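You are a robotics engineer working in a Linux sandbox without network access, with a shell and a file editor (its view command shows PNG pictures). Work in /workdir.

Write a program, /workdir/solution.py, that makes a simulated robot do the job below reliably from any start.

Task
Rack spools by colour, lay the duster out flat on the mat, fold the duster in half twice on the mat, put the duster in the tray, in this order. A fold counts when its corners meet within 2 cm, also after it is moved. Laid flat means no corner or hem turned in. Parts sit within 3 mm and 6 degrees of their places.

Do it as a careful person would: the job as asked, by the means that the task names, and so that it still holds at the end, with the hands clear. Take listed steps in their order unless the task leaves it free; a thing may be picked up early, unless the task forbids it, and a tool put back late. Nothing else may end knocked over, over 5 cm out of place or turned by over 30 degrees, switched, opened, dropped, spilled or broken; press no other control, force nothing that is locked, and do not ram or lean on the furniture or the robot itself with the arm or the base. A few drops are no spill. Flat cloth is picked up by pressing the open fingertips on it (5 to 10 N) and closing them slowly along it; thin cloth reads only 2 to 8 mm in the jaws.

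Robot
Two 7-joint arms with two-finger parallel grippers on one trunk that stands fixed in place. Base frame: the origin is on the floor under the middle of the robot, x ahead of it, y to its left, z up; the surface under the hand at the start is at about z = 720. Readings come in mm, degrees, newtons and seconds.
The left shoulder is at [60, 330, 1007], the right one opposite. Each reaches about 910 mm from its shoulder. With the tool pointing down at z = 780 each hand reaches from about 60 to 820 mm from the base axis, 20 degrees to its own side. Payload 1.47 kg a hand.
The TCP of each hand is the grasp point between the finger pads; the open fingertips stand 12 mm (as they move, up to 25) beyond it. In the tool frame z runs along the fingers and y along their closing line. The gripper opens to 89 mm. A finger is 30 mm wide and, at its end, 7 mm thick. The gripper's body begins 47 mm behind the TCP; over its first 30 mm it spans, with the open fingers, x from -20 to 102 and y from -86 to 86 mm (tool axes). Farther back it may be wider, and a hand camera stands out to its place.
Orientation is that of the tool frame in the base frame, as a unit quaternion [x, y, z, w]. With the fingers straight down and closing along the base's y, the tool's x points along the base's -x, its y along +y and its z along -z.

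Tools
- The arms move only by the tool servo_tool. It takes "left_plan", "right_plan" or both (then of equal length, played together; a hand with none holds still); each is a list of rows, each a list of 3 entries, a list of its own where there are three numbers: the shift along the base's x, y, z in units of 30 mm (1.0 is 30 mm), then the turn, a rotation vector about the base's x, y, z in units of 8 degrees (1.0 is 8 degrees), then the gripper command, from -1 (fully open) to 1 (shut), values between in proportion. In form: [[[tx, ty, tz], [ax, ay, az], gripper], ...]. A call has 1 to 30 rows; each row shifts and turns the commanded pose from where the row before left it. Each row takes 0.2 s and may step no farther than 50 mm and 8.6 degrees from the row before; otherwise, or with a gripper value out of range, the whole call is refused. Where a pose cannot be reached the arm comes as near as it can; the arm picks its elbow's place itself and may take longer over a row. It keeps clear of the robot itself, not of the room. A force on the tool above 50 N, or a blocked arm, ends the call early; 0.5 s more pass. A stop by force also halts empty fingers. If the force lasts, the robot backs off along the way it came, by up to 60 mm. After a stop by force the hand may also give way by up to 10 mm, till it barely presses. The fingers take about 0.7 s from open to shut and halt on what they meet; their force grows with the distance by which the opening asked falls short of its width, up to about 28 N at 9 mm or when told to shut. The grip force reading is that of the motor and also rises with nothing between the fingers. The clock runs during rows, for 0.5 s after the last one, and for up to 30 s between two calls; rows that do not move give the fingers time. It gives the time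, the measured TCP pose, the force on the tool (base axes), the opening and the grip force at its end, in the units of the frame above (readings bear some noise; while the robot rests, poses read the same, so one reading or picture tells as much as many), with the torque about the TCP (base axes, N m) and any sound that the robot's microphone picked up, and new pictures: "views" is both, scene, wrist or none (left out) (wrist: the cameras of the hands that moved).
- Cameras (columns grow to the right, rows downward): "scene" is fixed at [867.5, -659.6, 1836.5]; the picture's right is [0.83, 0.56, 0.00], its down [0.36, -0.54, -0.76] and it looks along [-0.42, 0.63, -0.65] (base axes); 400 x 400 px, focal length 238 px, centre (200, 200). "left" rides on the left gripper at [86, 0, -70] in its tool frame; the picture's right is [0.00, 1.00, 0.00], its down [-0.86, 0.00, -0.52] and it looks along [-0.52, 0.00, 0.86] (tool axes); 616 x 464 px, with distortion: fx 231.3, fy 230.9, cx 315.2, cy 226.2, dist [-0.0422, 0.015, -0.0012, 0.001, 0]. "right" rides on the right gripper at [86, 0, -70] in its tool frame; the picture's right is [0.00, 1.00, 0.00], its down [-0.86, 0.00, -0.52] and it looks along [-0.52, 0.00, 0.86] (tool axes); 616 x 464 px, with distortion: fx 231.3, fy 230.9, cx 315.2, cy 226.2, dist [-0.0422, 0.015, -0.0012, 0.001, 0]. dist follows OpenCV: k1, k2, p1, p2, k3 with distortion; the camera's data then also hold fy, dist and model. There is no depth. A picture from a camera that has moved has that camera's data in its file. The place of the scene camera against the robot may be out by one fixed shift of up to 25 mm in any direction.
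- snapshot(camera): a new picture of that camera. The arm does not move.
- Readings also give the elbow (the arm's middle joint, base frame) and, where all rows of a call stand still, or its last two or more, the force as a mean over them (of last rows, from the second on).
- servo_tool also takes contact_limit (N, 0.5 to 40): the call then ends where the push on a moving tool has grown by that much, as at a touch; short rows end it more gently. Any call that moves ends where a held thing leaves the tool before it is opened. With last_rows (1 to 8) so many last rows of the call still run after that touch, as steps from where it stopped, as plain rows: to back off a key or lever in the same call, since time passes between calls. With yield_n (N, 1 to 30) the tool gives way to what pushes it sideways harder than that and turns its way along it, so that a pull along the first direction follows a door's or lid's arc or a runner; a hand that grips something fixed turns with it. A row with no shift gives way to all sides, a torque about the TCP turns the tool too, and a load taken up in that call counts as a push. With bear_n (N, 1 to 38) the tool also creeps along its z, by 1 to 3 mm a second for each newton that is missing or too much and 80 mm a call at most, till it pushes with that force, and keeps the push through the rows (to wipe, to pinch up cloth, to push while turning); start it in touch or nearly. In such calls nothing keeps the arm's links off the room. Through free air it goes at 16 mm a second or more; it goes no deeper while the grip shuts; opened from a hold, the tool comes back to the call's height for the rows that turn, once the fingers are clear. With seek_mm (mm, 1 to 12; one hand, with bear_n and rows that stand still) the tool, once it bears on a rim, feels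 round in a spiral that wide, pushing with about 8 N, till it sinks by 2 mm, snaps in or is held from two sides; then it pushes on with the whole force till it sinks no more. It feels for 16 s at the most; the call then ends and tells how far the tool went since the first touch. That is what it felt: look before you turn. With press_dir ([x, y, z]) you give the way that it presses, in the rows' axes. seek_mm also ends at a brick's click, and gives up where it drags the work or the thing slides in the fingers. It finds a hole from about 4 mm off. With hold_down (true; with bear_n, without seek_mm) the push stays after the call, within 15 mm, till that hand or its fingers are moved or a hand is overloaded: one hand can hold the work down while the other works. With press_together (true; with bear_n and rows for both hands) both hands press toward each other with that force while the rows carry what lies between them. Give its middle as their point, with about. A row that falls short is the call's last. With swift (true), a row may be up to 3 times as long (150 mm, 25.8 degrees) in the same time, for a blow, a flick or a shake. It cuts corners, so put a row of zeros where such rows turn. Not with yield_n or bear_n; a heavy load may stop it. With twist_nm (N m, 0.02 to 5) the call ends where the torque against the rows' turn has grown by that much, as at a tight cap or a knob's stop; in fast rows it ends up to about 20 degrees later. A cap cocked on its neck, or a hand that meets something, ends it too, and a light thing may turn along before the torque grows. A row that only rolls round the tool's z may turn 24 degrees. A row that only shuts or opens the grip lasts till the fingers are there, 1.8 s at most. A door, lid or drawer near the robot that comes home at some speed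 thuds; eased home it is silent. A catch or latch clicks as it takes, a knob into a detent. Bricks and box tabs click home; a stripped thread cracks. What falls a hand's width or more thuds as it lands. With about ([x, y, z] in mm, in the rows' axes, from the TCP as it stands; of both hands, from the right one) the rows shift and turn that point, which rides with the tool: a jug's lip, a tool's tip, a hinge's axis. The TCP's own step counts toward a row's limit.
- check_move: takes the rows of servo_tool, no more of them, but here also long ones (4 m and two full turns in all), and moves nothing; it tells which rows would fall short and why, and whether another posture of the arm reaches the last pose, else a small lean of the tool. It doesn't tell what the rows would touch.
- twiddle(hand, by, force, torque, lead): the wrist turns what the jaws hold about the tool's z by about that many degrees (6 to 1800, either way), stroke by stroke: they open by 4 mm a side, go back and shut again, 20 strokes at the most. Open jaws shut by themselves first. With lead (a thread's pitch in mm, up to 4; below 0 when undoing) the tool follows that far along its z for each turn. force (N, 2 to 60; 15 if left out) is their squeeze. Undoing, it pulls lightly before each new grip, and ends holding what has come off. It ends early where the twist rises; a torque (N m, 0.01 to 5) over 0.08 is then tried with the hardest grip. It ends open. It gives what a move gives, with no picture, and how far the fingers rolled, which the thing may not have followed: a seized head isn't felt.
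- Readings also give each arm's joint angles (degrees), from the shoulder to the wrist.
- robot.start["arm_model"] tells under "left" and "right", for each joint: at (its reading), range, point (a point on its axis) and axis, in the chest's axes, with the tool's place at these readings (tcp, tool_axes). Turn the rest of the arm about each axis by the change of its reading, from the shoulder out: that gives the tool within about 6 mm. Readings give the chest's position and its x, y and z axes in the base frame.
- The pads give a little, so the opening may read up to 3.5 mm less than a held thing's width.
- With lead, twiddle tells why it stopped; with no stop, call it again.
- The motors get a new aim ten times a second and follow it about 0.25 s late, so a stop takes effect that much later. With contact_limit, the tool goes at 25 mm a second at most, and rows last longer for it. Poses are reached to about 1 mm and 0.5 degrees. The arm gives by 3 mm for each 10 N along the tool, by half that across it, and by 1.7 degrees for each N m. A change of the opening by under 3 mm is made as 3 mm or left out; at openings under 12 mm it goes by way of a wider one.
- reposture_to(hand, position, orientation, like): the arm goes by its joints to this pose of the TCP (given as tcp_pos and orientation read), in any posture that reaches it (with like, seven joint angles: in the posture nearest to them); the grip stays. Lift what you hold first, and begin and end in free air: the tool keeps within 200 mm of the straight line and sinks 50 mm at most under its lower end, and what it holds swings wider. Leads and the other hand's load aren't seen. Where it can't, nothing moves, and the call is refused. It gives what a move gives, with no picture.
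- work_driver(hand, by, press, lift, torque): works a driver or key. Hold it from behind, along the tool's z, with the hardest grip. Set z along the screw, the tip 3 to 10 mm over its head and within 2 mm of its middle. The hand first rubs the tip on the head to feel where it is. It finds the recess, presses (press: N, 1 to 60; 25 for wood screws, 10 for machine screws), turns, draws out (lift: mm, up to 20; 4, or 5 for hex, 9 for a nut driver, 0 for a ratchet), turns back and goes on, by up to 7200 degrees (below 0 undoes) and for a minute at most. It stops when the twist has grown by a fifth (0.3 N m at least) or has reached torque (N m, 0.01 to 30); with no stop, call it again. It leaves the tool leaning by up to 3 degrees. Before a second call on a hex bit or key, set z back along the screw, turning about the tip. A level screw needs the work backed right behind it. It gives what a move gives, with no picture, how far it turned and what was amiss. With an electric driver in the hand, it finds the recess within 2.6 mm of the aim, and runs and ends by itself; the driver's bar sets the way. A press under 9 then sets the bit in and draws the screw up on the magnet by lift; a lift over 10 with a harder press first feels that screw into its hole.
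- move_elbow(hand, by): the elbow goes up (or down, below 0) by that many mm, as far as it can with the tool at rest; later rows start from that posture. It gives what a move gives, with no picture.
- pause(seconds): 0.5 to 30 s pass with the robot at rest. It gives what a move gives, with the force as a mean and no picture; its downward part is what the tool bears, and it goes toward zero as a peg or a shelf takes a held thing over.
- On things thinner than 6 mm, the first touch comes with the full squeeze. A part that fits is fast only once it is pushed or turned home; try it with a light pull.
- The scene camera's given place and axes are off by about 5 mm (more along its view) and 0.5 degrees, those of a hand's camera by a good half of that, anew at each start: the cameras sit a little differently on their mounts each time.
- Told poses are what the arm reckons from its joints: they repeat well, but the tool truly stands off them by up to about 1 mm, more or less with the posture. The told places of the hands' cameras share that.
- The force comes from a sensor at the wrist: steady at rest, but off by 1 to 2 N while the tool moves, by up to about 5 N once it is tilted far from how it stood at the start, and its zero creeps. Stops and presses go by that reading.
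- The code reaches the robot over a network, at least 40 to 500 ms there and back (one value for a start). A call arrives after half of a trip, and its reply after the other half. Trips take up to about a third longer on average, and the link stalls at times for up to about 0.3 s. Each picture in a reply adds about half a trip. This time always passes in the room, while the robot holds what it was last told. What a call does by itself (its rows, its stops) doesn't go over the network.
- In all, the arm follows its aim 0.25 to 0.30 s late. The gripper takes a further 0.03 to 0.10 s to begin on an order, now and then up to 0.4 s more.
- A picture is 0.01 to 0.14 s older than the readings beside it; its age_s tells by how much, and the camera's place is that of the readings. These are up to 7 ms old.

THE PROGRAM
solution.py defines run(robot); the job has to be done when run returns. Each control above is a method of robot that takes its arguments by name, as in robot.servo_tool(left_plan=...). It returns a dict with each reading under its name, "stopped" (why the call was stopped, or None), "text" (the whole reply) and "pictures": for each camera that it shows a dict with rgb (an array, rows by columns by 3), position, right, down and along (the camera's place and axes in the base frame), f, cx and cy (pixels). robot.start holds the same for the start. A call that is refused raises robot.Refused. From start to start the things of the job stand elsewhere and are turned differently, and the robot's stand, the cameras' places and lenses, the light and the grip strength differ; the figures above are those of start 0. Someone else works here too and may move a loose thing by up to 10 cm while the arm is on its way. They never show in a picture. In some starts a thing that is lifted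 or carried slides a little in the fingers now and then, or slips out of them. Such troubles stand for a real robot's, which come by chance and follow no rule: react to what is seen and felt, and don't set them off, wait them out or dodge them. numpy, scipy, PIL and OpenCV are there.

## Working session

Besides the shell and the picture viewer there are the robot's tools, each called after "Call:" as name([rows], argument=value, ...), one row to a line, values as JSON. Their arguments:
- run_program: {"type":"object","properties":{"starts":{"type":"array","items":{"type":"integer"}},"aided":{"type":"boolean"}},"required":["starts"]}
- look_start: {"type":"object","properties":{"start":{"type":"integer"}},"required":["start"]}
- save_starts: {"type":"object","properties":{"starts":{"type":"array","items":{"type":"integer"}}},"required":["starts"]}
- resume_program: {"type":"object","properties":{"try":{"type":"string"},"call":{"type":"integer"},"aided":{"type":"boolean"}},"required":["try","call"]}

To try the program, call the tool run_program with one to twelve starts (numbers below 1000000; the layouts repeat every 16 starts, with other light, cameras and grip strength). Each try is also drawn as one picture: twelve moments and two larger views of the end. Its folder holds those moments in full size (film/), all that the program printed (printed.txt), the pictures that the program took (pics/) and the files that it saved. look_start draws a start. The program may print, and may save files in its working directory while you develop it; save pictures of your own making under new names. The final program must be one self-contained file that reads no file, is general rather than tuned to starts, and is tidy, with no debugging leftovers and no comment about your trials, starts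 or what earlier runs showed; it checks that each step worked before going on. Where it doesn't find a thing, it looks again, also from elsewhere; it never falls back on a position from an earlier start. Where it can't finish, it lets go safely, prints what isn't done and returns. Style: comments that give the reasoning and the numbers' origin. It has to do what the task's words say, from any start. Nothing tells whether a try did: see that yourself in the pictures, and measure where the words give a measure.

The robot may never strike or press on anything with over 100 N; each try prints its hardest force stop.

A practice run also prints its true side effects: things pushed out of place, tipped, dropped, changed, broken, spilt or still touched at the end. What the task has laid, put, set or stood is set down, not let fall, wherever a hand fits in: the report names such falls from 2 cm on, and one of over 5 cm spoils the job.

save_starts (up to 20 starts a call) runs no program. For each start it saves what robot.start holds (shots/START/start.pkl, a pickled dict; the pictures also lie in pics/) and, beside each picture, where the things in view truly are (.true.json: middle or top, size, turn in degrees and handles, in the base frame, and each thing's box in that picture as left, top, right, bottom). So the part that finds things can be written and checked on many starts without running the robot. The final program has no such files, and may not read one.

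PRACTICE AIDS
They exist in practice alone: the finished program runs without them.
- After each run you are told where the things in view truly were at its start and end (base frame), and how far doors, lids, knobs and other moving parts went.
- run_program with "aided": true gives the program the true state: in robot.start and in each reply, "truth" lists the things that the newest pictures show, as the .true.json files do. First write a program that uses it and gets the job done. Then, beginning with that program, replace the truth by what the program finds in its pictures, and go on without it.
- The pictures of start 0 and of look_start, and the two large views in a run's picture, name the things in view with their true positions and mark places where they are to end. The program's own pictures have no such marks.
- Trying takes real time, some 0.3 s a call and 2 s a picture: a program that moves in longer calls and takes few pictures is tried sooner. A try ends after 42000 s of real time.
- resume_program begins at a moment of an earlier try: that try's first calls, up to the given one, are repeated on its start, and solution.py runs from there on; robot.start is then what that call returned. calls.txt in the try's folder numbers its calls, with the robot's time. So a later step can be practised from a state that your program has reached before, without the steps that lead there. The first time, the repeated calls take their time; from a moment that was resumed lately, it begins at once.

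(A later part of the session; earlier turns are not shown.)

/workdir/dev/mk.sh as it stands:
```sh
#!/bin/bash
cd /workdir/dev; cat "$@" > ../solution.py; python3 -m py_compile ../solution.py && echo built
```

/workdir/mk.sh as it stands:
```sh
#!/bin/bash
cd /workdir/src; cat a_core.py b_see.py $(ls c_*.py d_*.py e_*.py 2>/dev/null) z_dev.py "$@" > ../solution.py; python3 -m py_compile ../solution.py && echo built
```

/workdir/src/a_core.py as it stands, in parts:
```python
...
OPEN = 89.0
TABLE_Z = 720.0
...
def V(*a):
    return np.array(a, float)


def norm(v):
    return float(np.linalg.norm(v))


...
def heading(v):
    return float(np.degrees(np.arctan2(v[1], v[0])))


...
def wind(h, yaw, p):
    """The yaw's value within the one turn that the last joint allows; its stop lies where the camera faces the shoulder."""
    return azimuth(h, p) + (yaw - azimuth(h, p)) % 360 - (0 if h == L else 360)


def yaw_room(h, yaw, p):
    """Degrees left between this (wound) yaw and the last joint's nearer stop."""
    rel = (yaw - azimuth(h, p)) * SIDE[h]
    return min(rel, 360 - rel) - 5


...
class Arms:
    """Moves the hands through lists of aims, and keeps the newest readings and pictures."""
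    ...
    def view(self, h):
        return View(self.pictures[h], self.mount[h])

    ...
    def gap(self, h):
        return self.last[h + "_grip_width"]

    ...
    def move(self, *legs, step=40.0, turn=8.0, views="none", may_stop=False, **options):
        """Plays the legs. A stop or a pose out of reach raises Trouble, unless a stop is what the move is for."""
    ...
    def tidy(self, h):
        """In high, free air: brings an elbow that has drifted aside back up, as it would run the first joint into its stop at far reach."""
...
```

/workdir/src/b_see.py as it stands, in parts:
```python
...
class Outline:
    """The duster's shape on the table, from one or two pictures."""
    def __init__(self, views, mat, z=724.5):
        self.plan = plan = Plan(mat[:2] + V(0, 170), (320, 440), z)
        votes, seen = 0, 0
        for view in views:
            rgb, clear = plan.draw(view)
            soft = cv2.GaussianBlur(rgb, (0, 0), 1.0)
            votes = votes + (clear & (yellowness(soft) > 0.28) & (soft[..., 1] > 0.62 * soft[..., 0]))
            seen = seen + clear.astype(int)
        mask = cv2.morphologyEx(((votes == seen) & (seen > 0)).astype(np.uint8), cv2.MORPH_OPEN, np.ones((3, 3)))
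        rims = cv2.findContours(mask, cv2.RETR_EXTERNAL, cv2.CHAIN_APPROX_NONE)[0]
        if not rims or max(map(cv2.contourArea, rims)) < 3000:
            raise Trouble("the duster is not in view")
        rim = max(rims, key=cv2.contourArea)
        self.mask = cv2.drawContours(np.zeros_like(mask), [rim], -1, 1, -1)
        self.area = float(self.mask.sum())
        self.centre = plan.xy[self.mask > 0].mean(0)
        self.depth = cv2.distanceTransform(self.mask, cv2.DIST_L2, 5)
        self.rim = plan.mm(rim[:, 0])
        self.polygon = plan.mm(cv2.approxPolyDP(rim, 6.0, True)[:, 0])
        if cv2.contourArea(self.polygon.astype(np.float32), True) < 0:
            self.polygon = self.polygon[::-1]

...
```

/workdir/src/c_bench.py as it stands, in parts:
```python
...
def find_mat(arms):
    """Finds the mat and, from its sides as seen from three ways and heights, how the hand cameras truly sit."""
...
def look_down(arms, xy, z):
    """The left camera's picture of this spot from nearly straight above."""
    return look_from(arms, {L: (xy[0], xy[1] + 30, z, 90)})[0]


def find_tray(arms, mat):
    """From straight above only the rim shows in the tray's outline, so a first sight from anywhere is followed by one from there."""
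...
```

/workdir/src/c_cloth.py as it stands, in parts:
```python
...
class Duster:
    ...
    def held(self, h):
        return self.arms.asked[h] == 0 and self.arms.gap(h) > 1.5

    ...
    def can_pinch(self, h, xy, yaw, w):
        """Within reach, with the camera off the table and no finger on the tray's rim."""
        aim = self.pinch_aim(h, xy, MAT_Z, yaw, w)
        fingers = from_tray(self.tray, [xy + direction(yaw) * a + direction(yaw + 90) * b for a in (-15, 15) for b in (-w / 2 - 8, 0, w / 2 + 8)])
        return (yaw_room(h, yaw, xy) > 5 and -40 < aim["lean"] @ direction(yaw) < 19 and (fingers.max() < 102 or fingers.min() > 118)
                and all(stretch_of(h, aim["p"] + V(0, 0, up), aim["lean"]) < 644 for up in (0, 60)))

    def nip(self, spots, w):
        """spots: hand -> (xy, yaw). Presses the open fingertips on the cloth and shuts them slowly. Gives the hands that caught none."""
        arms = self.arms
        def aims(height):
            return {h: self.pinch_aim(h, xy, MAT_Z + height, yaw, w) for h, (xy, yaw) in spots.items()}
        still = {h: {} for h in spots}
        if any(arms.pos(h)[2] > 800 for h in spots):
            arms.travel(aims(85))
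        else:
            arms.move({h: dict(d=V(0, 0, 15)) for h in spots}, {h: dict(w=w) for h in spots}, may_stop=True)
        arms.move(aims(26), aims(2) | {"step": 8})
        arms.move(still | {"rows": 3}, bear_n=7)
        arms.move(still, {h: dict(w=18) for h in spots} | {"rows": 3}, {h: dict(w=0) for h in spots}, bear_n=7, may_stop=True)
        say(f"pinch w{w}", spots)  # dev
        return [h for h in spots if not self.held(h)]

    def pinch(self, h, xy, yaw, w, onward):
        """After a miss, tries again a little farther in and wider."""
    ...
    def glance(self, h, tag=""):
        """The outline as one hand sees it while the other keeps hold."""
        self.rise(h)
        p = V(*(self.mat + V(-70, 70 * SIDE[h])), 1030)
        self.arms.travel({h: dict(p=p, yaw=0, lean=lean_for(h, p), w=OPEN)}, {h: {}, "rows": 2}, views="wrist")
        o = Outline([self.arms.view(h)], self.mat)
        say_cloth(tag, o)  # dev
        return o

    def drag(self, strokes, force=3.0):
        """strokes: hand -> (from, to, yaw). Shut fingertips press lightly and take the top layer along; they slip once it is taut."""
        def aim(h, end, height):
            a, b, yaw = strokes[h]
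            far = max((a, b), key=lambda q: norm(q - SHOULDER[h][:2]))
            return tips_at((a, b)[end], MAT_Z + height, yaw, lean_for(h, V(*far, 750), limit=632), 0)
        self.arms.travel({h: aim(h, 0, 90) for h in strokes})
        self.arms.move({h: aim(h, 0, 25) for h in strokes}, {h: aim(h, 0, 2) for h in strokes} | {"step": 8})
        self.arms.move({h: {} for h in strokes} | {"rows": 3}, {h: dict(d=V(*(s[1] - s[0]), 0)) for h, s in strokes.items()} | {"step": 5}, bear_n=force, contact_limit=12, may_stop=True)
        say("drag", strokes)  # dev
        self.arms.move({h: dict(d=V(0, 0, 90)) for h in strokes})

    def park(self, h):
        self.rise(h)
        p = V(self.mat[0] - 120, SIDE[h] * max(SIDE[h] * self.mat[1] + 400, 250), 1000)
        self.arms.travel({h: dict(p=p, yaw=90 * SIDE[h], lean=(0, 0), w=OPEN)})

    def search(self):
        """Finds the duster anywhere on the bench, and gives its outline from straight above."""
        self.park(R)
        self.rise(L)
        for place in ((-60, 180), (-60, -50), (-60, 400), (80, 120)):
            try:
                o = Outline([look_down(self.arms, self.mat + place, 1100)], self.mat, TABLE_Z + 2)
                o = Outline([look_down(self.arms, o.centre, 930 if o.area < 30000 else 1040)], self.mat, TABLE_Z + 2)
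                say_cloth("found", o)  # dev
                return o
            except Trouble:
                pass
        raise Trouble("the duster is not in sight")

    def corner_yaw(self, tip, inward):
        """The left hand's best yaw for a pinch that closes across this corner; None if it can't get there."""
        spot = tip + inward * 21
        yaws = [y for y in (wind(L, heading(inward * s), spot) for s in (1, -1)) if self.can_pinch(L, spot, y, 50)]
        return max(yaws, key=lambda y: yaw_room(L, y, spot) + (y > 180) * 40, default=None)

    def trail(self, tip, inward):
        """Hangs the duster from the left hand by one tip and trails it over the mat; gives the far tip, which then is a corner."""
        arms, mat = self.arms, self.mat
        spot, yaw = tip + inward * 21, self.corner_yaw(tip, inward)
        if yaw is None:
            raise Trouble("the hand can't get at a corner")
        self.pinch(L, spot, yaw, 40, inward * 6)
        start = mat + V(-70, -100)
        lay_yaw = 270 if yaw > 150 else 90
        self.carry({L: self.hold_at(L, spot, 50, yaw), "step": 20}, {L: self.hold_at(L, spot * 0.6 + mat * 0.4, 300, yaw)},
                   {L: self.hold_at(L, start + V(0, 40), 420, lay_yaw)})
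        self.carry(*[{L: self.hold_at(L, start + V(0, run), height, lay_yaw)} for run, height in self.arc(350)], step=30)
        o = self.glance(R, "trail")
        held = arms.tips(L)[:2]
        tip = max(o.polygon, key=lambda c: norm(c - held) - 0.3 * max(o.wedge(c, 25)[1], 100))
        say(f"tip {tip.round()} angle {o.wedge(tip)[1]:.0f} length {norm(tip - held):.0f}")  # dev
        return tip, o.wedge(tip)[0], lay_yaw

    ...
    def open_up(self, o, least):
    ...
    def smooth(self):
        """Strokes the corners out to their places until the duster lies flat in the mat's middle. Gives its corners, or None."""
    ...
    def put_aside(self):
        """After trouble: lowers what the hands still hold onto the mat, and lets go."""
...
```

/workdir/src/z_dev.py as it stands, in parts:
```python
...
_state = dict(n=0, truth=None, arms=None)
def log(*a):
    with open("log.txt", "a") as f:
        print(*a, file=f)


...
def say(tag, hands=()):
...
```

```bash
cd /workdir; cat src/d_spool.py
```

```text
SPOOL_R, SPOOL_H = 23.2, 52.0
DISC_R, DISC_Z, PEG_Z = 27.0, 738.5, 778.0
GRIP_DEPTH = 15.0


def ring(centre, radius, n=48):
    return np.asarray(centre, float) + level(np.multiply.outer(np.atleast_1d(radius), direction(np.arange(n) * 360 / n).T), 0)


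def rim_pixels(view, centre, radius, span):
    """Pixels of the sharpest colour step on 48 spokes about a level circle."""
    r = radius + np.arange(-span - 1, span + 1.01, 0.25)
    rgb, clear = view.sample(ring(centre, r))
    step = cv2.blur(np.linalg.norm(rgb[8:].astype(float) - rgb[:-8], axis=2), (1, 5))
    weight = np.maximum(step - 0.6 * step.max(0), 0) * (abs(r[4:-4, None] - r[4:-4][step.argmax(0)]) < 2.5) + 1e-9
    at = r[4:-4] @ weight / weight.sum(0)
    return view.pixels(centre + (ring((0, 0, 0), 1)[0] * at[:, None])[clear.all(0) & (step.max(0) > 8)])


def fit_circle(view, centre, radius, span=5.0):
    """A level circle near the guess: its centre, its radius and the share of its rim that was seen."""
    q, share = V(*centre[:2], radius), 0.0
    for reach in (span, 2.5):
        px = rim_pixels(view, V(*q[:2], centre[2]), q[2], reach)
        if len(px) < 16:
            return centre, radius, 0.0
        xy = view.on_plane(px, centre[2])[:, :2]
        fit = least_squares(lambda c: np.linalg.norm(xy - c[:2], axis=1) - c[2], q, loss="cauchy", f_scale=0.5)
        q, share = fit.x, np.sum(abs(fit.fun) < 1.0) / 48
    return V(*q[:2], centre[2]), q[2], share


def peaks(score, least, apart):
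    top = (score >= cv2.dilate(score, np.ones((apart, apart)))) & (score > least)
    return sorted(np.argwhere(top)[:, ::-1], key=lambda c: -score[c[1], c[0]])


def colour_at(view, pts):
    rgb, clear = view.sample(np.reshape(pts, (1, -1, 3)))
    return np.median(rgb[clear], axis=0) if clear.sum() >= 6 else None


def find_flanges(view, centre, half, z):
    """Spool tops near level z: an even, pale ring round a dark bore. Gives each one's centre and radius as drawn on that level."""
    plan = Plan(centre, half, z, 1.5)
    rgb, clear = plan.draw(view)
    pale = rgb.min(2).astype(np.float32) + 1
    r = np.hypot(*np.mgrid[-12:13, -12:13]) * plan.scale
    face, bore = (((r > a) & (r < b)) / np.sum((r > a) & (r < b)) for a, b in ((9, 18), (-1, 3.5)))
    mean = cv2.filter2D(pale, -1, face)
    spread = np.sqrt(np.maximum(cv2.filter2D(pale * pale, -1, face) - mean * mean, 0))
    score = (mean - cv2.filter2D(pale, -1, bore) - 2 * spread) / (mean + 20) * clear * (cv2.filter2D(rgb.max(2).astype(np.float32), -1, face) < 1.35 * mean)
    found = []
    for cell in peaks(score, 0.3, 15)[:12]:
        c, radius, share = fit_circle(view, V(*plan.mm(cell), z), SPOOL_R)
        if share > 0.5 and abs(radius - SPOOL_R) < 5 and norm(c[:2] - plan.mm(cell)) < 4:
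            found.append((c, radius))
    return found


def find_discs(view, centre, half):
    """The rack's free pegs: round patches with wood about them. Gives each one's centre and colour."""
    plan = Plan(centre, half, DISC_Z, 2.0)
    rgb, clear = plan.draw(view)
    soft = cv2.GaussianBlur(rgb.astype(np.float32), (0, 0), 0.7)
    score = 0
    for u in direction(np.arange(0, 360, 15)).T:
        inner, outer = (np.roll(soft, np.round(u * r / plan.scale).astype(int), (0, 1)) for r in (DISC_R - 4, DISC_R + 3))
        score = score + np.minimum(np.linalg.norm(inner - outer, axis=2) / 35, 1) / 24
    found = []
    for cell in peaks(cv2.GaussianBlur(score * clear, (0, 0), 1.0), 0.6, 15)[:20]:
        c, radius, share = fit_circle(view, V(*plan.mm(cell), DISC_Z), DISC_R, 4)
        if share > 0.55 and abs(radius - DISC_R) < 1.5:
            wood, colour = colour_at(view, ring(c, DISC_R + 3)), colour_at(view, ring(c, (14, 21)))
            if wood is not None and blueness(wood) < blueness(np.median(rgb[clear], axis=0)) - 0.04:
                found.append((c, colour))
    return found


def thread_colour(view, top, others):
    """The colour of the thread on the side that faces the camera, where no flange hides it; None if too little shows."""
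    facing = heading(view.eye[:2] - top[:2])
    pts = np.array([[*(top[:2] + 19 * direction(facing + a)), top[2] - d] for a in range(-40, 41, 10) for d in range(10, 45, 3)])
    seen = np.ones(len(pts), bool)
    for c, depths in [(top, (0,))] + [(c, (0, 15, 30)) for c in others if c is not top]:
        for z in c[2] - V(*depths):
            cross = pts + (view.eye - pts) * ((z - pts[:, 2]) / (view.eye[2] - pts[:, 2]))[:, None]
            seen &= (np.linalg.norm(cross[:, :2] - c[:2], axis=1) > SPOOL_R + 3) | (pts[:, 2] > z)
    return colour_at(view, pts[seen]) if seen.sum() >= 18 else None


def find_lying(view, centre, half, z, step):
    """Spools on their side with the axis at level z: even thread between two pale rims. Gives score, centre and heading, best first."""
    soft = cv2.GaussianBlur(view.rgb, (0, 0), 0.7).astype(np.float32)
    layers = np.dstack([soft, cv2.dilate(soft.min(2), np.ones((2, 2)))])
    # Rows of three points over the top: the middle of each flange's rim, then the thread, which lies 2.5 mm deeper.
    model = np.array([[a, *(r * direction(up))] for a, r in ((-24.5, 22.5), (24.5, 22.5), (-17, 20), (-6, 20), (6, 20), (17, 20)) for up in (55, 90, 125)])
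    plan = Plan(centre, half, z + 20, step)
    rgb, clear = plan.draw(view)
    wide = Plan(centre, 200, z, 10).draw(view)
    odd = clear & (np.linalg.norm(rgb - np.median(wide[0][wide[1]], axis=0), axis=2) > 20)
    if not odd.any():
        return []
    score, axis = np.zeros(odd.shape, np.float32), np.zeros(odd.shape)
    for turn in np.arange(0, 180, 4 * step):
        pts = level(plan.xy[odd][:30000], z)[:, None] + Rot.from_euler("z", turn, degrees=True).apply(model)
        got = cv2.remap(layers, view.pixels(pts).astype(np.float32), None, cv2.INTER_LINEAR)
        rim, thread = got[:, :6, 3].reshape(-1, 2, 3).mean(2).min(1), got[:, 6:, :3]
        new = np.zeros_like(score)
        new.flat[np.flatnonzero(odd)[:30000]] = (rim - thread.min(2).mean(1) - 2 * thread.std(1).mean(1)) / (rim + 60)
        score, axis = np.maximum(score, new), np.where(new > score, turn, axis)
    found = []
    for c, r in peaks(score, 0.08, int(30 / step)):
        good = (np.linalg.norm(plan.xy - plan.xy[r, c], axis=2) < 14) & (score > 0.8 * score[r, c])
        found.append((score[r, c], V(*plan.xy[good].mean(0), z), heading(direction(2 * axis[good]).sum(1)) / 2))
    return found


def tone(rgb, white):
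    """A colour as hue (a unit vector that shrinks to nothing for greys) and lightness, judged against a white of the same picture."""
    r, g, b = (np.asarray(rgb, float) + 12) / (np.asarray(white, float) + 12)
    hue = V(r - (g + b) / 2, 0.87 * (g - b)) / (r + g + b)
    return V(*(hue / max(norm(hue), 0.15)), (r + g + b) / 3)


def merge(items, within):
    """Groups (place, value) pairs that lie together: their mean place and the mean of the values that are known."""
    groups = []
    for place, value in items:
        near = [g for g in groups if norm(g[0][0] - place) < within]
        (near[0] if near else groups.append([]) or groups[-1]).append((place, value))
    known = [[v for _, v in g if v is not None] for g in groups]
    return [(np.mean([p for p, _ in g], axis=0), np.mean(k, axis=0) if k else None) for g, k in zip(groups, known)]


def even_row(marks):
    """The evenly spaced straight row that most of these points lie on: its places from the near end on, or [] if there is none."""
    marks, best = np.reshape(marks, (-1, 3)), []
    for a, b in combinations(marks, 2):
        if 2 * DISC_R < norm(b - a) < 3 * DISC_R:
            start, step = a, (b - a) * np.sign(b[0] - a[0])
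            for within in (14, 5, 4):
                k = np.round((marks - start) @ step / (step @ step))
                on = np.linalg.norm(marks - start - np.outer(k, step), axis=1) < within
                if len(set(k[on])) > 1:
                    step, start = np.polyfit(k[on], marks[on], 1)
            if len(set(k[on])) > max(len(best) - 1, 2) and np.ptp(k[on]) < len(set(k[on])) + 2:
                best = list(start + np.outer(np.arange(k[on].min(), k[on].max() + 1), step))
    return best


class Spools:
    """Puts each spool on the peg of its colour, with the right hand."""

    def __init__(self, arms, mat):
        self.arms, self.mat = arms, V(*mat[:2])
        self.field = self.mat + V(55, -240), (275, 420)
        self.loose, self.racked, self.pegs, self.views, self.maybe = [], [], [], [], []
        self.home = None

    def survey(self, shift=(0, 0)):
        """Looks from both sides of the field, so that every spool shows its thread at least once."""
        self.views = [look_from(self.arms, {R: (*(self.mat + V(dx, dy) + shift), 1050, yaw)})[0] for dx, dy, yaw in ((-50, -280, -90), (40, -380, -270))]
        discs = [find_discs(view, *self.field) for view in self.views]
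        # A top at the rack's height is 18 mm nearer and so looks 1.3 mm wider than one over the table.
        tops = [[view.on_plane(view.pixels(c), (DISC_Z if radius > SPOOL_R + 0.85 else self.floor(c, False)) + SPOOL_H)[0]
                 for c, radius in find_flanges(view, *self.field, TABLE_Z + SPOOL_H)] for view in self.views]
        row = even_row([c for seen in discs for c, _ in seen] + [c - V(0, 0, SPOOL_H) for c in sum(tops, []) if c[2] > DISC_Z + SPOOL_H - 5])
        if len(row) == len(self.pegs):
            self.pegs = [(c, colour) for c, (_, colour) in zip(row, self.pegs)]
        elif len(row) > len(self.pegs) and not self.racked:
            self.pegs = [(c, None) for c in row]
        elif row:
            step = row[1] - row[0]
            self.pegs = [(row[0] + step * np.round((c - row[0]) @ step / (step @ step)), colour) for c, colour in self.pegs]
        spools, paints = [], []
        for view, seen, here in zip(self.views, discs, tops):
            seen = [(d, colour) for d, colour in seen if self.on_peg(d + V(0, 0, SPOOL_H))]
            # The white disc with its peg looks like a spool's top too.
            here = [c for c in here if self.on_peg(c) or all(norm(view.pixels(c) - view.pixels(d)) > 8 for d, _ in seen)]
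            if here:
                white = np.median([colour_at(view, ring(c, (10, 16))) for c in here], axis=0)
                paints += [(c, tone(colour, white)) for c, colour in seen]
                spools += [(c, None if (colour := thread_colour(view, c, here)) is None else tone(colour, white)) for c in here]
        self.pegs = [(c, merge([(c, colour)] + paints, 12)[0][1] if colour is None else colour) for c, colour in self.pegs]
        spools = merge(spools, 12)
        self.racked = [c for c, _ in spools if self.on_peg(c)]
        self.loose = [s for s in spools if not self.on_peg(s[0])]
        say(f"survey loose {len(self.loose)} racked {len(self.racked)} pegs {len(self.pegs)} row {len(row)}")  # dev

    def floor(self, p, rack=True):
        """The height of what a spool would rest on at this place."""
        if rack and any(norm(c[:2] - p[:2]) < 38 for c, _ in self.pegs):
            return DISC_Z
        return MAT_Z if max(abs(p[:2] - self.mat)) < 180 else TABLE_Z

    def on_peg(self, top):
        return any(norm(top - c - V(0, 0, SPOOL_H)) < 7 for c, _ in self.pegs)

    def free_pegs(self):
        return [p for p in self.pegs if not any(norm((c - p[0])[:2]) < 12 for c in self.racked)]

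    def pairs(self):
        """Spools and pegs matched by colour. Thread is about 0.6 as light as the paint of its peg."""
        spools, pegs = ([t for t in things if t[1] is not None] for things in (self.loose, self.free_pegs()))
        cost = np.array([[norm(s[1] / [1, 1, 0.6] - p[1]) for p in pegs] for s in spools]).reshape(len(spools), len(pegs))
        return [(spools[i][0], pegs[j][0]) for i, j in zip(*linear_sum_assignment(cost)) if cost[i, j] < 0.6]

    def room(self, p, yaw, pitch, w=62):
        """How far the open hand stays from the other things when its TCP is at p; below 0 if it touches one or can't get there."""
        lean = direction(yaw) * pitch
        wrist = p + attitude(yaw, lean).apply([0, 0, -150])
        camera = p + attitude(yaw, lean).apply([115, 0, -60])
        if yaw_room(R, yaw, p) < 15 or stretch_of(R, p, lean) > 632 or max(wrist[0] + 45, camera[0]) > self.mat[0] + 345:
            return -99.0
        fingers = [[x, (w / 2 + out) * s, z] for x in (-15, 0, 15) for s in (1, -1) for out, z in ((0, 22), (8, 22), (15, 0), (26, -25))]
        hand = p + attitude(yaw, lean).apply(fingers + [[x, y, -47] for x in (-20, 40, 102) for y in (-40, 0, 40)])
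        things = [(c, SPOOL_R) for c in self.racked + [c for c, _ in self.loose] if norm((c - p)[:2]) > 20]
        things += [(c, 34) for c, _ in self.pegs] + [(V(*c[:2], PEG_Z), 4) for c, _ in self.pegs]
        return min([15.0] + [np.where(hand[:, 2] < c[2] + 3, np.linalg.norm(hand[:, :2] - c[:2], axis=1), 99).min() - r for c, r in things])

    def grasp(self, top, peg):
        """Room, yaw and pitch for taking a standing spool. The pitch stays as the hand turns, so it must suit the peg too."""
        pitches = [a for a in (0, -8, -16, -24, -32) if stretch_of(R, V(*peg[:2], 780), V(-a, 0)) < 630]
        options = [(self.room(top - V(0, 0, GRIP_DEPTH), yaw, pitch), yaw, pitch) for pitch in pitches for yaw in np.arange(-360, 30, 15.0)]
        return max(options, key=lambda o: o[0] + o[2] / 4 - abs(o[1] + 180) / 60, default=(-99.0, 0, 0))

    def ease(self, top, peg):
        """Spools with room for the fingers and a free way to their peg go first, and among them those near the rack."""
        way = np.linspace(top[:2], peg[:2] - V(0, 72), 12)
        blocking = sum(np.linalg.norm(way - c[:2], axis=1).min() < 66 for c, _ in self.loose if c is not top)
        return min(self.grasp(top, peg)[0], 6) - 3 * blocking - 0.005 * abs(top[1] - peg[1])

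    def holding(self):
        return self.arms.asked[R] == 0 and 38 < self.arms.gap(R) < 56

    def seize(self, p, yaw, pitch):
        """Comes straight down from above, feeling for anything in the way, and shuts."""
        arms = self.arms
        self.home = p, yaw, pitch
        arms.move({R: dict(p=V(*p[:2], max(p[2] + 50, 815)))})
        arms.move({R: dict(p=p)}, step=5, contact_limit=4)
        arms.move({R: dict(w=0)}, may_stop=True)
        if not self.holding():
            raise Trouble("the fingers did not close on the spool")
        self.loose = [s for s in self.loose if norm((s[0] - p)[:2]) > 20]

    def carry(self, stops, yaw, lean):
        """Carries a spool 10 mm over the table, so that it stays standing if it slips, and higher only over things in the way."""
        path = [self.arms.pos(R)[:2]]
        for stop in stops:
            path += list(np.linspace(path[-1], stop[:2], 2 + int(norm(stop[:2] - path[-1]) / 20))[1:])
        # (top, how near the spool or the fingers come to touch it, room to leave). A spool can slide by 39 mm and still be held.
        things = [(c, 50, 41) for c in self.racked + [c for c, _ in self.loose]] + [(c, 66, 10) for c in self.racked + [c for c, _ in self.loose]]
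        things += [(c, 62, 10) for c, _ in self.pegs] + [(V(*c[:2], PEG_Z), 40, 41) for c, _ in self.pegs]
        foot = [max([MAT_Z + 8] + [c[2] + room for c, near, room in things if norm(c[:2] - xy) < near]) for xy in path]
        legs = [{R: dict(p=V(*xy, max(foot[max(i - 1, 0):i + 2]) + SPOOL_H - GRIP_DEPTH))} for i, xy in enumerate(path)]
        self.arms.move(legs[0], {R: dict(yaw=yaw, lean=lean)}, *legs[1:], {R: {}}, step=40, turn=16, swift=True)
        if not self.holding():
            raise Trouble("a spool slipped out")

    def take(self, top, peg):
        """Looks once more from just above the spool, since it may have been moved, and takes it. Gives the hand's pitch."""
        for _ in range(3):
            room, yaw, pitch = self.grasp(top, peg)
            if room < -8:
                raise Trouble("the hand can't get at a spool")
            self.arms.travel({R: dict(p=V(*top[:2], top[2] + 64), yaw=yaw, lean=direction(yaw) * pitch, w=62)}, {R: {}, "rows": 2}, views="wrist")
            seen = [c for c, radius in find_flanges(self.arms.view(R), top, 18, top[2]) if abs(radius - SPOOL_R) < 1.5]
            if not seen:
                break
            top, moved = seen[0], norm(seen[0] - top)
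            say(f"take room {room:.0f} moved {moved:.1f} {top.round(1)}", [R])  # dev
            if moved < 8:
                self.seize(top - V(0, 0, GRIP_DEPTH), yaw, pitch)
                return pitch
        raise Trouble("a spool has gone from its place")

    def sight(self, peg):
        """The peg's place from 200 mm above it, unless a spool stands on its disc."""
        if any(norm((c - peg)[:2]) < DISC_R + SPOOL_R for c, _ in self.loose):
            return peg
        view, = look_from(self.arms, {R: (peg[0] - 70, peg[1], 870, -180)})
        disc, _, share = fit_circle(view, peg, DISC_R)
        say(f"disc {(disc - peg).round(1)} share {share:.2f}")  # dev
        if share < 0.5 or norm(disc - peg) > 5:
            raise Trouble("a peg is not where it was")
        return disc

    def put(self, disc, pitch):
        """Comes to the peg from beside the rack, with the fingers closing across it, and lowers the spool until it stands."""
        arms = self.arms
        self.carry([disc + V(0, 72 * np.sign(arms.pos(R)[1] - disc[1]), 0), disc], -180, V(-pitch, 0))
        seat = disc + V(0, 0, SPOOL_H - GRIP_DEPTH)
        for second in (False, True):
            if second:
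                arms.move({R: {}, "rows": 3}, bear_n=8, seek_mm=5, press_dir=[0, 0, -1], may_stop=True)
            arms.move({R: dict(z=seat[2] - 8)}, step=5, contact_limit=6, may_stop=True)
            high = arms.pos(R)[2] - seat[2]
            say(f"down {(arms.pos(R) - seat).round(1)}")  # dev
            # On the peg's top it stops 40 mm high, and is then worth a search for the bore; higher, it has slid and is better taken anew.
            if not self.holding() or not -6 < high < 45:
                break
            if high < 36:
                self.release()
                self.racked.append(disc + V(0, 0, SPOOL_H))
                return
        raise Trouble("a spool does not go on its peg")

    def set_down(self, p, yaw, pitch, tip_to=None):
        """Carries the spool to this pose, and lowers it until it rests."""
        self.carry([p], yaw, direction(yaw) * pitch)
        if tip_to is not None:
            self.arms.move({R: dict(z=self.arms.pos(R)[2] + 6)}, {R: dict(lean=direction(yaw) * tip_to)}, {R: {}})
        self.arms.move({R: dict(z=p[2] - 8)}, step=5, contact_limit=4, may_stop=True)
        self.release()

    def release(self):
        arms = self.arms
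        arms.move({R: dict(w=min(max(arms.gap(R) + 16, 60), 70))}, may_stop=True)
        arms.move({R: dict(z=max(arms.pos(R)[2], 845))}, step=25, may_stop=True)

    def fallen(self):
        """A spool that lies on its side: whatever looks like one in the survey is checked from straight above."""
        standing = [c - V(0, 0, d) for c in self.racked + [c for c, _ in self.loose] for d in (0, 26, 52)]
        maybe = [(score, c) for view in self.views for score, c, _ in find_lying(view, *self.field, TABLE_Z + 22.5, 3.0)
                 if all(norm(view.pixels(c) - view.pixels(s)) > 12 for s in standing)]
        log("maybe", [(round(float(s), 2), c[:2].round().tolist()) for s, c in maybe])  # dev
        self.maybe = [c for c, score in sorted(merge([(c, score) for score, c in maybe], 25), key=lambda m: -m[1])[:5]]
        for c in self.maybe:
            for _ in range(2):
                yaw = azimuth(R, c) - 180
                view, = look_from(self.arms, {R: (*(c[:2] + 70 * direction(yaw)), 890, yaw)})
                found = find_lying(view, c, 30, self.floor(c) + 22.5, 1.0)
                log("close", c.round(), [(round(float(s), 2), p.round(1).tolist(), round(a)) for s, p, a in found[:2]])  # dev
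                if not found or found[0][0] < 0.15:
                    break
                if norm((found[0][1] - c)[:2]) < 12:
                    return found[0][1:]
                c = found[0][1]
        return None

    def stand_up(self, centre, axis):
        """Takes a lying spool and stands it on a free place, or just lays it there if only a grip by its ends finds room.

        With the camera side down the hand may lean 20 degrees before it meets the table, with it up 68; the two make a quarter turn.
        """
        p = centre + V(0, 0, 10)
        options = [(self.room(p, yaw, pitch, w) - cost, yaw, pitch, w, along) for along, pitch, w, cost in ((0, 20, 62, 0), (0, 0, 62, 9), (90, 0, 70, 9))
                   for yaw in wind(R, axis + along + V(0, 180), p)]
        _, yaw, pitch, w, along = max(options)
        say(f"stand {[round(o[0]) for o in options]}")  # dev
        if self.room(p, yaw, pitch, w) < -8:
            raise Trouble("the hand can't get at a fallen spool")
        self.arms.travel({R: dict(p=V(*p[:2], 850), yaw=yaw, lean=direction(yaw) * pitch, w=w)})
        self.seize(p, yaw, pitch)
        # Places on the spool's own side of the rack; the one with the most room for the spool and the wrist behind it is taken.
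        side = np.sign(p[1] - self.pegs[0][0][1])
        spots = [V(x, self.pegs[0][0][1] + side * dy, TABLE_Z + 28) for x in (500, 600) for dy in (150, 250)]
        others = [c for c in self.maybe + [c for c, _ in self.loose] if norm((c - p)[:2]) > 30]
        spot = max(spots, key=lambda s: min([120] + [norm(c[:2] - s[:2] + V(back, 0)) for c in others for back in (0, 80, 160)]))
        self.set_down(spot, along - 180, pitch, -68 if pitch else None)

    def rack_all(self):
        """True once a survey shows a spool on every peg. Each round of trouble starts from a new survey, from a new place."""
        fruitless = 0
        for attempt in range(16):
            try:
                self.survey(direction(137 * attempt) * 45 * (attempt > 1))
                pairs = self.pairs()
                if self.pegs and not self.free_pegs() and not self.loose:
                    return True
                if not pairs and (lying := self.fallen()):
                    self.stand_up(*lying)
                elif not pairs and (fruitless := fruitless + 1) > 3:
                    break
                while pairs:
                    top, peg = pairs.pop(max(range(len(pairs)), key=lambda i: self.ease(*pairs[i])))
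                    disc = self.sight(peg)
                    self.put(disc, self.take(top, disc))
            except Trouble as trouble:
                say("trouble " + str(trouble), [R])  # dev
                self.clear_hand()
        return False

    def clear_hand(self):
        """After trouble: a spool that is still held goes back to where it came from."""
        try:
            if self.holding():
                self.set_down(*self.home)
        except Trouble:
            pass
        self.release()
```

```bash
cd /workdir; nproc; free -g | head -2; cat dev/off.py; grep -v "^calib" runs/065_start6/log.txt | tail -62 | cut -c1-230
```

```text
2
               total        used        free      shared  buff/cache   available
Mem:               3           0           3           0           0           3
import json,pickle,glob,os,sys
for f in ['a_core.py','b_see.py']+sorted(os.path.basename(x) for x in glob.glob('/workdir/src/[cde]_*.py')): exec(open('/workdir/src/'+f).read())
def say(*a,**k): pass
def log(*a): pass
def say_cloth(*a,**k): pass
def load(path):
    path=path[:-4] if path.endswith('.png') else path
    d=json.load(open(path+'.json')); d['rgb']=cv2.imread(path+'.png')[:,:,::-1].copy()
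    m=d.get('mount',np.zeros(6)); lg=os.path.dirname(path)+'/log.txt'
    if os.path.exists(lg) and 'scene' not in path:
        c=[l for l in open(lg) if l.startswith('calibration')]
        if c: m=np.array(eval(c[0][12:c[0].index(']')+1])[:12]).reshape(2,6)[int('right' in path)]
    v=View(d,m); v.truth=d.get('truth'); v.d=d; return v
def tr(v,name): return [t for t in (v.truth or []) if t['name']==name]
MATS=[(600,25),(550,-25),(650,-75),(500,-25),(500,25),(600,75),(550,225),(500,25),(600,25),(600,-25),(600,-125),(550,25),(600,-25),(550,75),(600,-75),(500,-25)]
def mat_of(run): return V(*MATS[int(run.rstrip('/').split('start')[-1].split('/')[0])%16])
def show(tiles,cols,name='a'):
    H=max(t.shape[0] for t in tiles); W=max(t.shape[1] for t in tiles); T=[]
    for t in tiles:
        if t.ndim==2: t=np.dstack([t]*3)
        c=np.zeros((H,W,3),np.uint8); c[:t.shape[0],:t.shape[1]]=t; T.append(c)
    while len(T)%cols: T.append(np.zeros((H,W,3),np.uint8))
    cv2.imwrite(f'/workdir/dev/v/{name}.png',np.vstack([np.hstack(T[i:i+cols]) for i in range(0,len(T),cols)])[:,:,::-1])
def mark(im,pl,p,col=(255,0,0),txt=None,r=3):
    c=tuple(int(round(x)) for x in pl.cell(p)); cv2.circle(im,c,r,col,1)
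    if txt is not None: cv2.putText(im,str(txt),(c[0]+4,c[1]-3),0,.4,col,1)
def files(args):
    """run_start:call[l|r],call.. -> newest picture at or before that call"""
    out=[]
    for a in args:
        if ':' not in a: out.append(a); continue
        r,cs=a.split(':'); r='/workdir/runs/'+r.replace('s','_start')
        for c in cs.split(','):
            cam={'r':'right','l':'left','s':'scene'}.get(c[-1],'left'); n=int(c.rstrip('lrs'))
            out.append([f for f in sorted(glob.glob(f'{r}/p*_{cam}.png')) if int(os.path.basename(f)[1:4])<=n][-1])
    return out
[23 t=58] down [ 0.1  0.3 -0.1]
[26 t=62] disc [-2.2  1.4  0. ] share 1.00
[27 t=64] take room 15 moved 1.2 [ 613.  -103.1  772. ] | r [612, -104, 836] y-180 l8,0 F[0.0, 0.4, 0.1] g62.0
   ! 32 stopped in row 18 (right hand): the force on the tool changed by as much as was asked; the commanded pose now lies on the row's line, as far along as the tool got
[32 t=77] down [ 0.3 -0.  -0.4]
[35 t=82] disc [-1.1 -0.   0. ] share 1.00
[36 t=84] take room 15 moved 1.8 [ 699.  -136.8  772. ] | r [699, -139, 836] y-180 l0,-0 F[-0.3, 0.2, 0.2] g62.4
   ! 41 stopped in row 18 (right hand): the force on the tool changed by as much as was asked; the commanded pose now lies on the row's line, as far along as the tool got
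[41 t=98] down [-0.4 -0.3  0.1]
[44 t=102] disc [-1.1  0.8  0. ] share 1.00
[45 t=104] take room 15 moved 0.9 [ 432.9 -237.3  772. ] | r [431, -238, 836] y-180 l0,0 F[0.2, 0.2, 0.1] g61.6
   ! 50 stopped in row 18 (right hand): the force on the tool changed by as much as was asked; the commanded pose now lies on the row's line, as far along as the tool got
[50 t=118] down [-0.5  0.4 -0.2]
[53 t=123] disc [-1.3 -0.9  0. ] share 1.00
[54 t=125] take room 15 moved 1.6 [ 537.  -295.9  772. ] | r [536, -298, 836] y-180 l0,0 F[0.1, 0.2, 0.1] g62.0
   ! 59 stopped in row 18 (right hand): the force on the tool changed by as much as was asked; the commanded pose now lies on the row's line, as far along as the tool got
[59 t=140] down [ 0.4 -0.4 -1.6]
[63 t=148] survey loose 0 racked 6 pegs 6 row 6
[63 t=148] SPOOLS True
[65 t=153] tray [680.  549.9   0. ]
[68 t=160] found area 19.6 open 0.27 top 783 [[448,635,721],[405,545,721],[372,500,722],[468,520,721]]
[68 t=160] corner [446. 633.] out 46
[72 t=173] pinch w40 | l [433, 618, 746] y226 l0,0 F[-0.9, -0.1, 7.3] g2.8
[75 t=185] trail area 28.5 open 0.4 top 777 [[478,520,749],[462,334,724],[509,155,724],[503,365,732]]
[75 t=185] tip [522. 152.] angle 99 length 359
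[79 t=196] pinch w56 | r [518, 174, 749] y-70 l1,1 F[1.4, -0.3, 6.9] g2.8
   ! 81 stopped in row 14 (right hand): the force on the tool changed by as much as was asked; the commanded pose now lies on the row's line, as far along as the tool got
[81 t=203] taut | l [549, 449, 989] y270 l0,-0 F[-0.4, -2.1, 0.2] g2.4 | r [546, 70, 983] y-90 l-1,-0 F[-0.2, 2.4, -0.1] g2.8
[82 t=204] span 380
[86 t=213] triangle area 33.5 open 0.45 top 749 [[416,449,749],[559,230,731],[381,66,742],[561,266,742]]
[89 t=220] drag | r [537, 258, 751] y-0 l9,11 F[-2.1, 0.8, 3.1] g0.0
[91 t=224] drawn area 37.6 open 0.49 top 753 [[416,449,749],[574,231,731],[460,66,731],[573,292,724]]
[91 t=224] advance 25
[95 t=238] pinch w48 | r [551, 261, 754] y-265 l-2,24 F[-1.5, -0.3, 8.3] g2.8
   ! 97 stopped in row 7 (right hand): the force on the tool changed by as much as was asked; the commanded pose now lies on the row's line, as far along as the tool got
[97 t=244] taut | l [458, 384, 1059] y231 l60,-0 F[-0.3, -1.6, 0.2] g2.4 | r [480, 135, 1030] y-259 l-0,44 F[-0.2, 1.8, 0.1] g2.4
[99 t=245] hanging open 0.11 top 1062 [[466,390,1062],[491,352,785],[488,89,806],[499,191,1018]]
[102 t=252] bear | l [719, 380, 751] y231 l1,-0 F[-0.8, -0.3, 2.7] g2.0 | r [698, 161, 756] y-303 l27,21 F[-0.5, 1.3, 2.7] g2.4
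[103 t=254] unpinch | l [719, 380, 747] y231 l1,-0 F[-0.7, 0.1, 5.0] g50.4 | r [699, 161, 752] y-303 l28,21 F[2.2, 1.5, 3.2] g50.4
[105 t=260] LOOK smooth 0 area 60.8 open 0.78 top 757 [[714,404,741],[479,335,724],[550,80,729],[756,184,728]]
[105 t=260] sides [276. 226. 248. 265.] gaps [19. 32.  8.  9.] dents [15. 31. 35. 15.] off [-76.   1.] fault 35.4
[105 t=260] pair (0, 3)
[109 t=271] drag | l [418, 367, 749] y24 l0,-0 F[1.2, -1.2, 3.5] g0.0 | r [419, 123, 749] y16 l0,0 F[2.9, 0.0, 3.1] g0.0
[111 t=276] LOOK smooth 1 area 75.0 open 0.95 top 744 [[689,375,744],[411,372,724],[402,101,727],[683,129,741]]
[111 t=276] sides [292. 258. 277. 272.] gaps [ 2. 12.  1.  2.] dents [7. 5. 4. 2.] off [0. 4.] fault 9.6
[111 t=276] pair (1, 3)
[114 t=282] drag | l [417, 368, 749] y29 l0,0 F[1.0, -1.3, 2.9] g0.0 | r [679, 121, 751] y13 l13,10 F[-1.3, 2.0, 3.4] g0.0
[116 t=285] LOOK smooth 2 area 79.4 open 0.98 top 743 [[688,377,743],[404,379,724],[404,104,729],[691,117,740]]
[116 t=285] sides [295. 268. 285. 277.] gaps [2. 8. 1. 3.] dents [3. 2. 3. 1.] off [2. 2.] fault 5.6
[116 t=285] pair (1, 2)
[119 t=290] drag | l [681, 367, 749] y28 l0,0 F[-1.4, -2.0, 3.3] g0.0 | r [675, 120, 752] y12 l13,10 F[-1.2, 1.9, 2.7] g0.0
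[121 t=294] LOOK smooth 3 area 80.3 open 1.0 top 740 [[697,382,733],[405,378,724],[405,103,729],[692,113,740]]
[121 t=294] sides [295. 274. 288. 275.] gaps [2. 7. 3. 2.] dents [2. 2. 3. 1.] off [-0.  3.] fault 5.3
[125 t=308] pinch w56 | l [550, 364, 749] y90 l0,-0 F[-0.2, -0.5, 7.0] g2.4 | r [552, 121, 749] y-270 l0,0 F[-1.1, 0.7, 8.0] g2.4
[129 t=322] fold 1 area 40.6 open 0.49 top 750 [[421,397,724],[417,391,724],[419,127,750],[436,132,723]]
[129 t=322] width 261 depth 151 right 145
[135 t=342] tray [680.  549.9   0. ]
[136 t=345] packet [137. 151.] fill 0.98 area 20.2 open 0.26 top 746 [[421,127,746],[426,129,741],[422,120,742],[436,132,723]]
[140 t=354] pinch w84 | l [547, 238, 749] y223 l1,-1 F[2.0, -2.3, 7.2] g3.2
[146 t=370] tray [679.2 549.9   0. ]
[147 t=372] packet [140. 152.] fill 0.88 area 18.8 open 0.24 top 753 [[601,502,736],[604,496,733],[600,485,730],[602,488,725]]
[147 t=372] DUSTER True
```

```bash
cd /workdir; cp src/c_cloth.py dev/c_cloth_065.py; python3 - <<'E'
import re
p='src/c_cloth.py'; s=open(p).read()
s=s.replace('''        arms.move(still, {h: dict(w=18) for h in spots} | {"rows": 3}, {h: dict(w=0) for h in spots}, bear_n=7, may_stop=True)
''','''        arms.move(still, {h: dict(w=18) for h in spots} | {"rows": 3}, {h: dict(w=0) for h in spots}, bear_n=7, may_stop=True)
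        for _ in range(2):
            if any(arms.gap(h) > 14 for h in spots):
                arms.move({h: dict(w=0) for h in spots} | {"rows": 2}, bear_n=7, may_stop=True)
''')
s=s.replace("return self.arms.asked[h] == 0 and self.arms.gap(h) > 1.5","return self.arms.asked[h] == 0 and 1.5 < self.arms.gap(h) < 14")
s=s.replace('''        self.arms.move({h: {} for h in strokes} | {"rows": 3}, {h: dict(d=V(*(s[1] - s[0]), 0)) for h, s in strokes.items()} | {"step": 5}, bear_n=force, contact_limit=12, may_stop=True)
''','''        self.arms.move({h: {} for h in strokes} | {"rows": 3}, bear_n=force)
        self.arms.move({h: dict(d=V(*(s[1] - s[0]), 0)) for h, s in strokes.items()}, step=5, bear_n=force, contact_limit=15, may_stop=True)
''')
s=s.replace('''{h: {}, "rows": 2}, views="wrist")
        o = Outline([self.arms.view(h)], self.mat)
''','''{h: {}, "rows": 2}, views="wrist")
        self.arms.tidy(h)
        o = Outline([self.arms.view(h)], self.mat)
''')
s=s.replace('''lean=(0, 0), w=OPEN)})

    def search''','''lean=(0, 0), w=OPEN)})
        self.arms.tidy(h)

    def search''')
s=s.replace('''                o = Outline([look_down(self.arms, o.centre, 930 if o.area < 30000 else 1040)], self.mat, TABLE_Z + 2)
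''','''                for back, z in ((0, 930), (40, 1030), (80, 1110))[int(o.area > 30000):]:
                    o = Outline([look_down(self.arms, o.centre - V(0, back), z)], self.mat, TABLE_Z + 2)
                    if o.whole:
                        break
''')
s=s.replace('''        yaws = [y for y in (wind(L, heading(inward * s), spot) for s in (1, -1)) if self.can_pinch(L, spot, y, 50)]
        return max(yaws, key=lambda y: yaw_room(L, y, spot) + (y > 180) * 40, default=None)
''','''        yaws = (wind(L, heading(inward) + off, spot) for off in (0, 12, -12, 24, -24))
        return next((yaw for yaw in yaws if self.can_pinch(L, spot, yaw, 50)), None)
''')
s=s.replace('''        lay_yaw = 270 if yaw > 150 else 90
''','''        lay_yaw = 270
''')
open(p,'w').write(s)
p='src/b_see.py'; s=open(p).read()
s=s.replace('''        self.area = float(self.mask.sum())
''','''        self.area = float(self.mask.sum())
        self.whole = not np.any(cv2.dilate(self.mask, np.ones((7, 7))) & (seen == 0))
''')
open(p,'w').write(s)
E
cat > src/r3.py <<'E'


def run(robot):
    arms = Arms(robot)
    _state["arms"] = arms
    mat = find_mat(arms)
    cloth = Duster(arms, mat)
    cloth.tray = find_tray(arms, cloth.mat)
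    for attempt in range(2):
        try:
            o = cloth.search()
            cloth.open_up(o, 365)
            cloth.smooth()
            say("FLAT")
            break
        except Trouble as trouble:
            say("TROUBLE " + str(trouble), HANDS)
            cloth.put_aside()
            if "flat" in str(trouble):
                break
E
cat > dev/sm.py <<'E'
import sys,re,glob
# compact log: sm.py RUN [starts]
r=sys.argv[1]; ds=[f'runs/{r}_start{s}' for s in sys.argv[2:]] or sorted(glob.glob(f'runs/{r}_start*'),key=lambda d:int(d.split('start')[-1]))
for d in ds:
    out=f"== {d.split('start')[-1]}:"
    for l in open(d+'/log.txt'):
        m=re.match(r'\[(\d+) t=\d+\] (.*)',l)
        if not m:
            if l.startswith('   !') and 'changed by as much' not in l: out+=' !'+re.sub(r'\s+',' ',l[4:])[:60].strip()
            continue
        n,t=m.groups(); op=re.search(r'open ([\d.]+)',t); op=op.group(1).lstrip('0') if op else ''
        if t.startswith('found'): out+=f'\n  @{n} {op}'
        elif t.startswith('tip'): out+=' len'+t.split('length ')[1]
        elif t.startswith('pinch'): out+=' g'+'/'.join(re.findall(r' g([\d.]+)',t))
        elif t.startswith('span'): out+=' '+t.replace(' ','')
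        elif t.startswith('triangle'): out+=f' tri@{n}'
        elif t.startswith('advance'): out+=' adv'+t.split()[1]
        elif t.startswith('LOOK'): out+=f' @{n}={op}'
        elif t.startswith('sides'): out+='/f'+str(round(float(t.split('fault ')[1])))
        elif t.startswith('pair'): out+=' p'+''.join(re.findall(r'\d',t))
        elif t.startswith('roll'): out+=' roll'+t.split()[2]
        elif t.startswith('fold 1'): out+=f' F1@{n}'
        elif t.startswith('packet'):
            c=eval(t[t.index('[['):]) if '[[' in t else None
            import numpy as np
            out+=f' pk@{n}'+(f'={max(np.linalg.norm(np.subtract(a,b)) for a in c for b in c):.0f}' if c else '')
        elif t.startswith('TROUBLE'): out+=' X('+t[8:].split(' |')[0].replace('the ','')[:32]+')'
        elif t.startswith(('FLAT','DUSTER','SPOOLS','*')): out+=' '+t.split(' |')[0]
    print(out)
E
./mk.sh r3.py
```

```text
built
```

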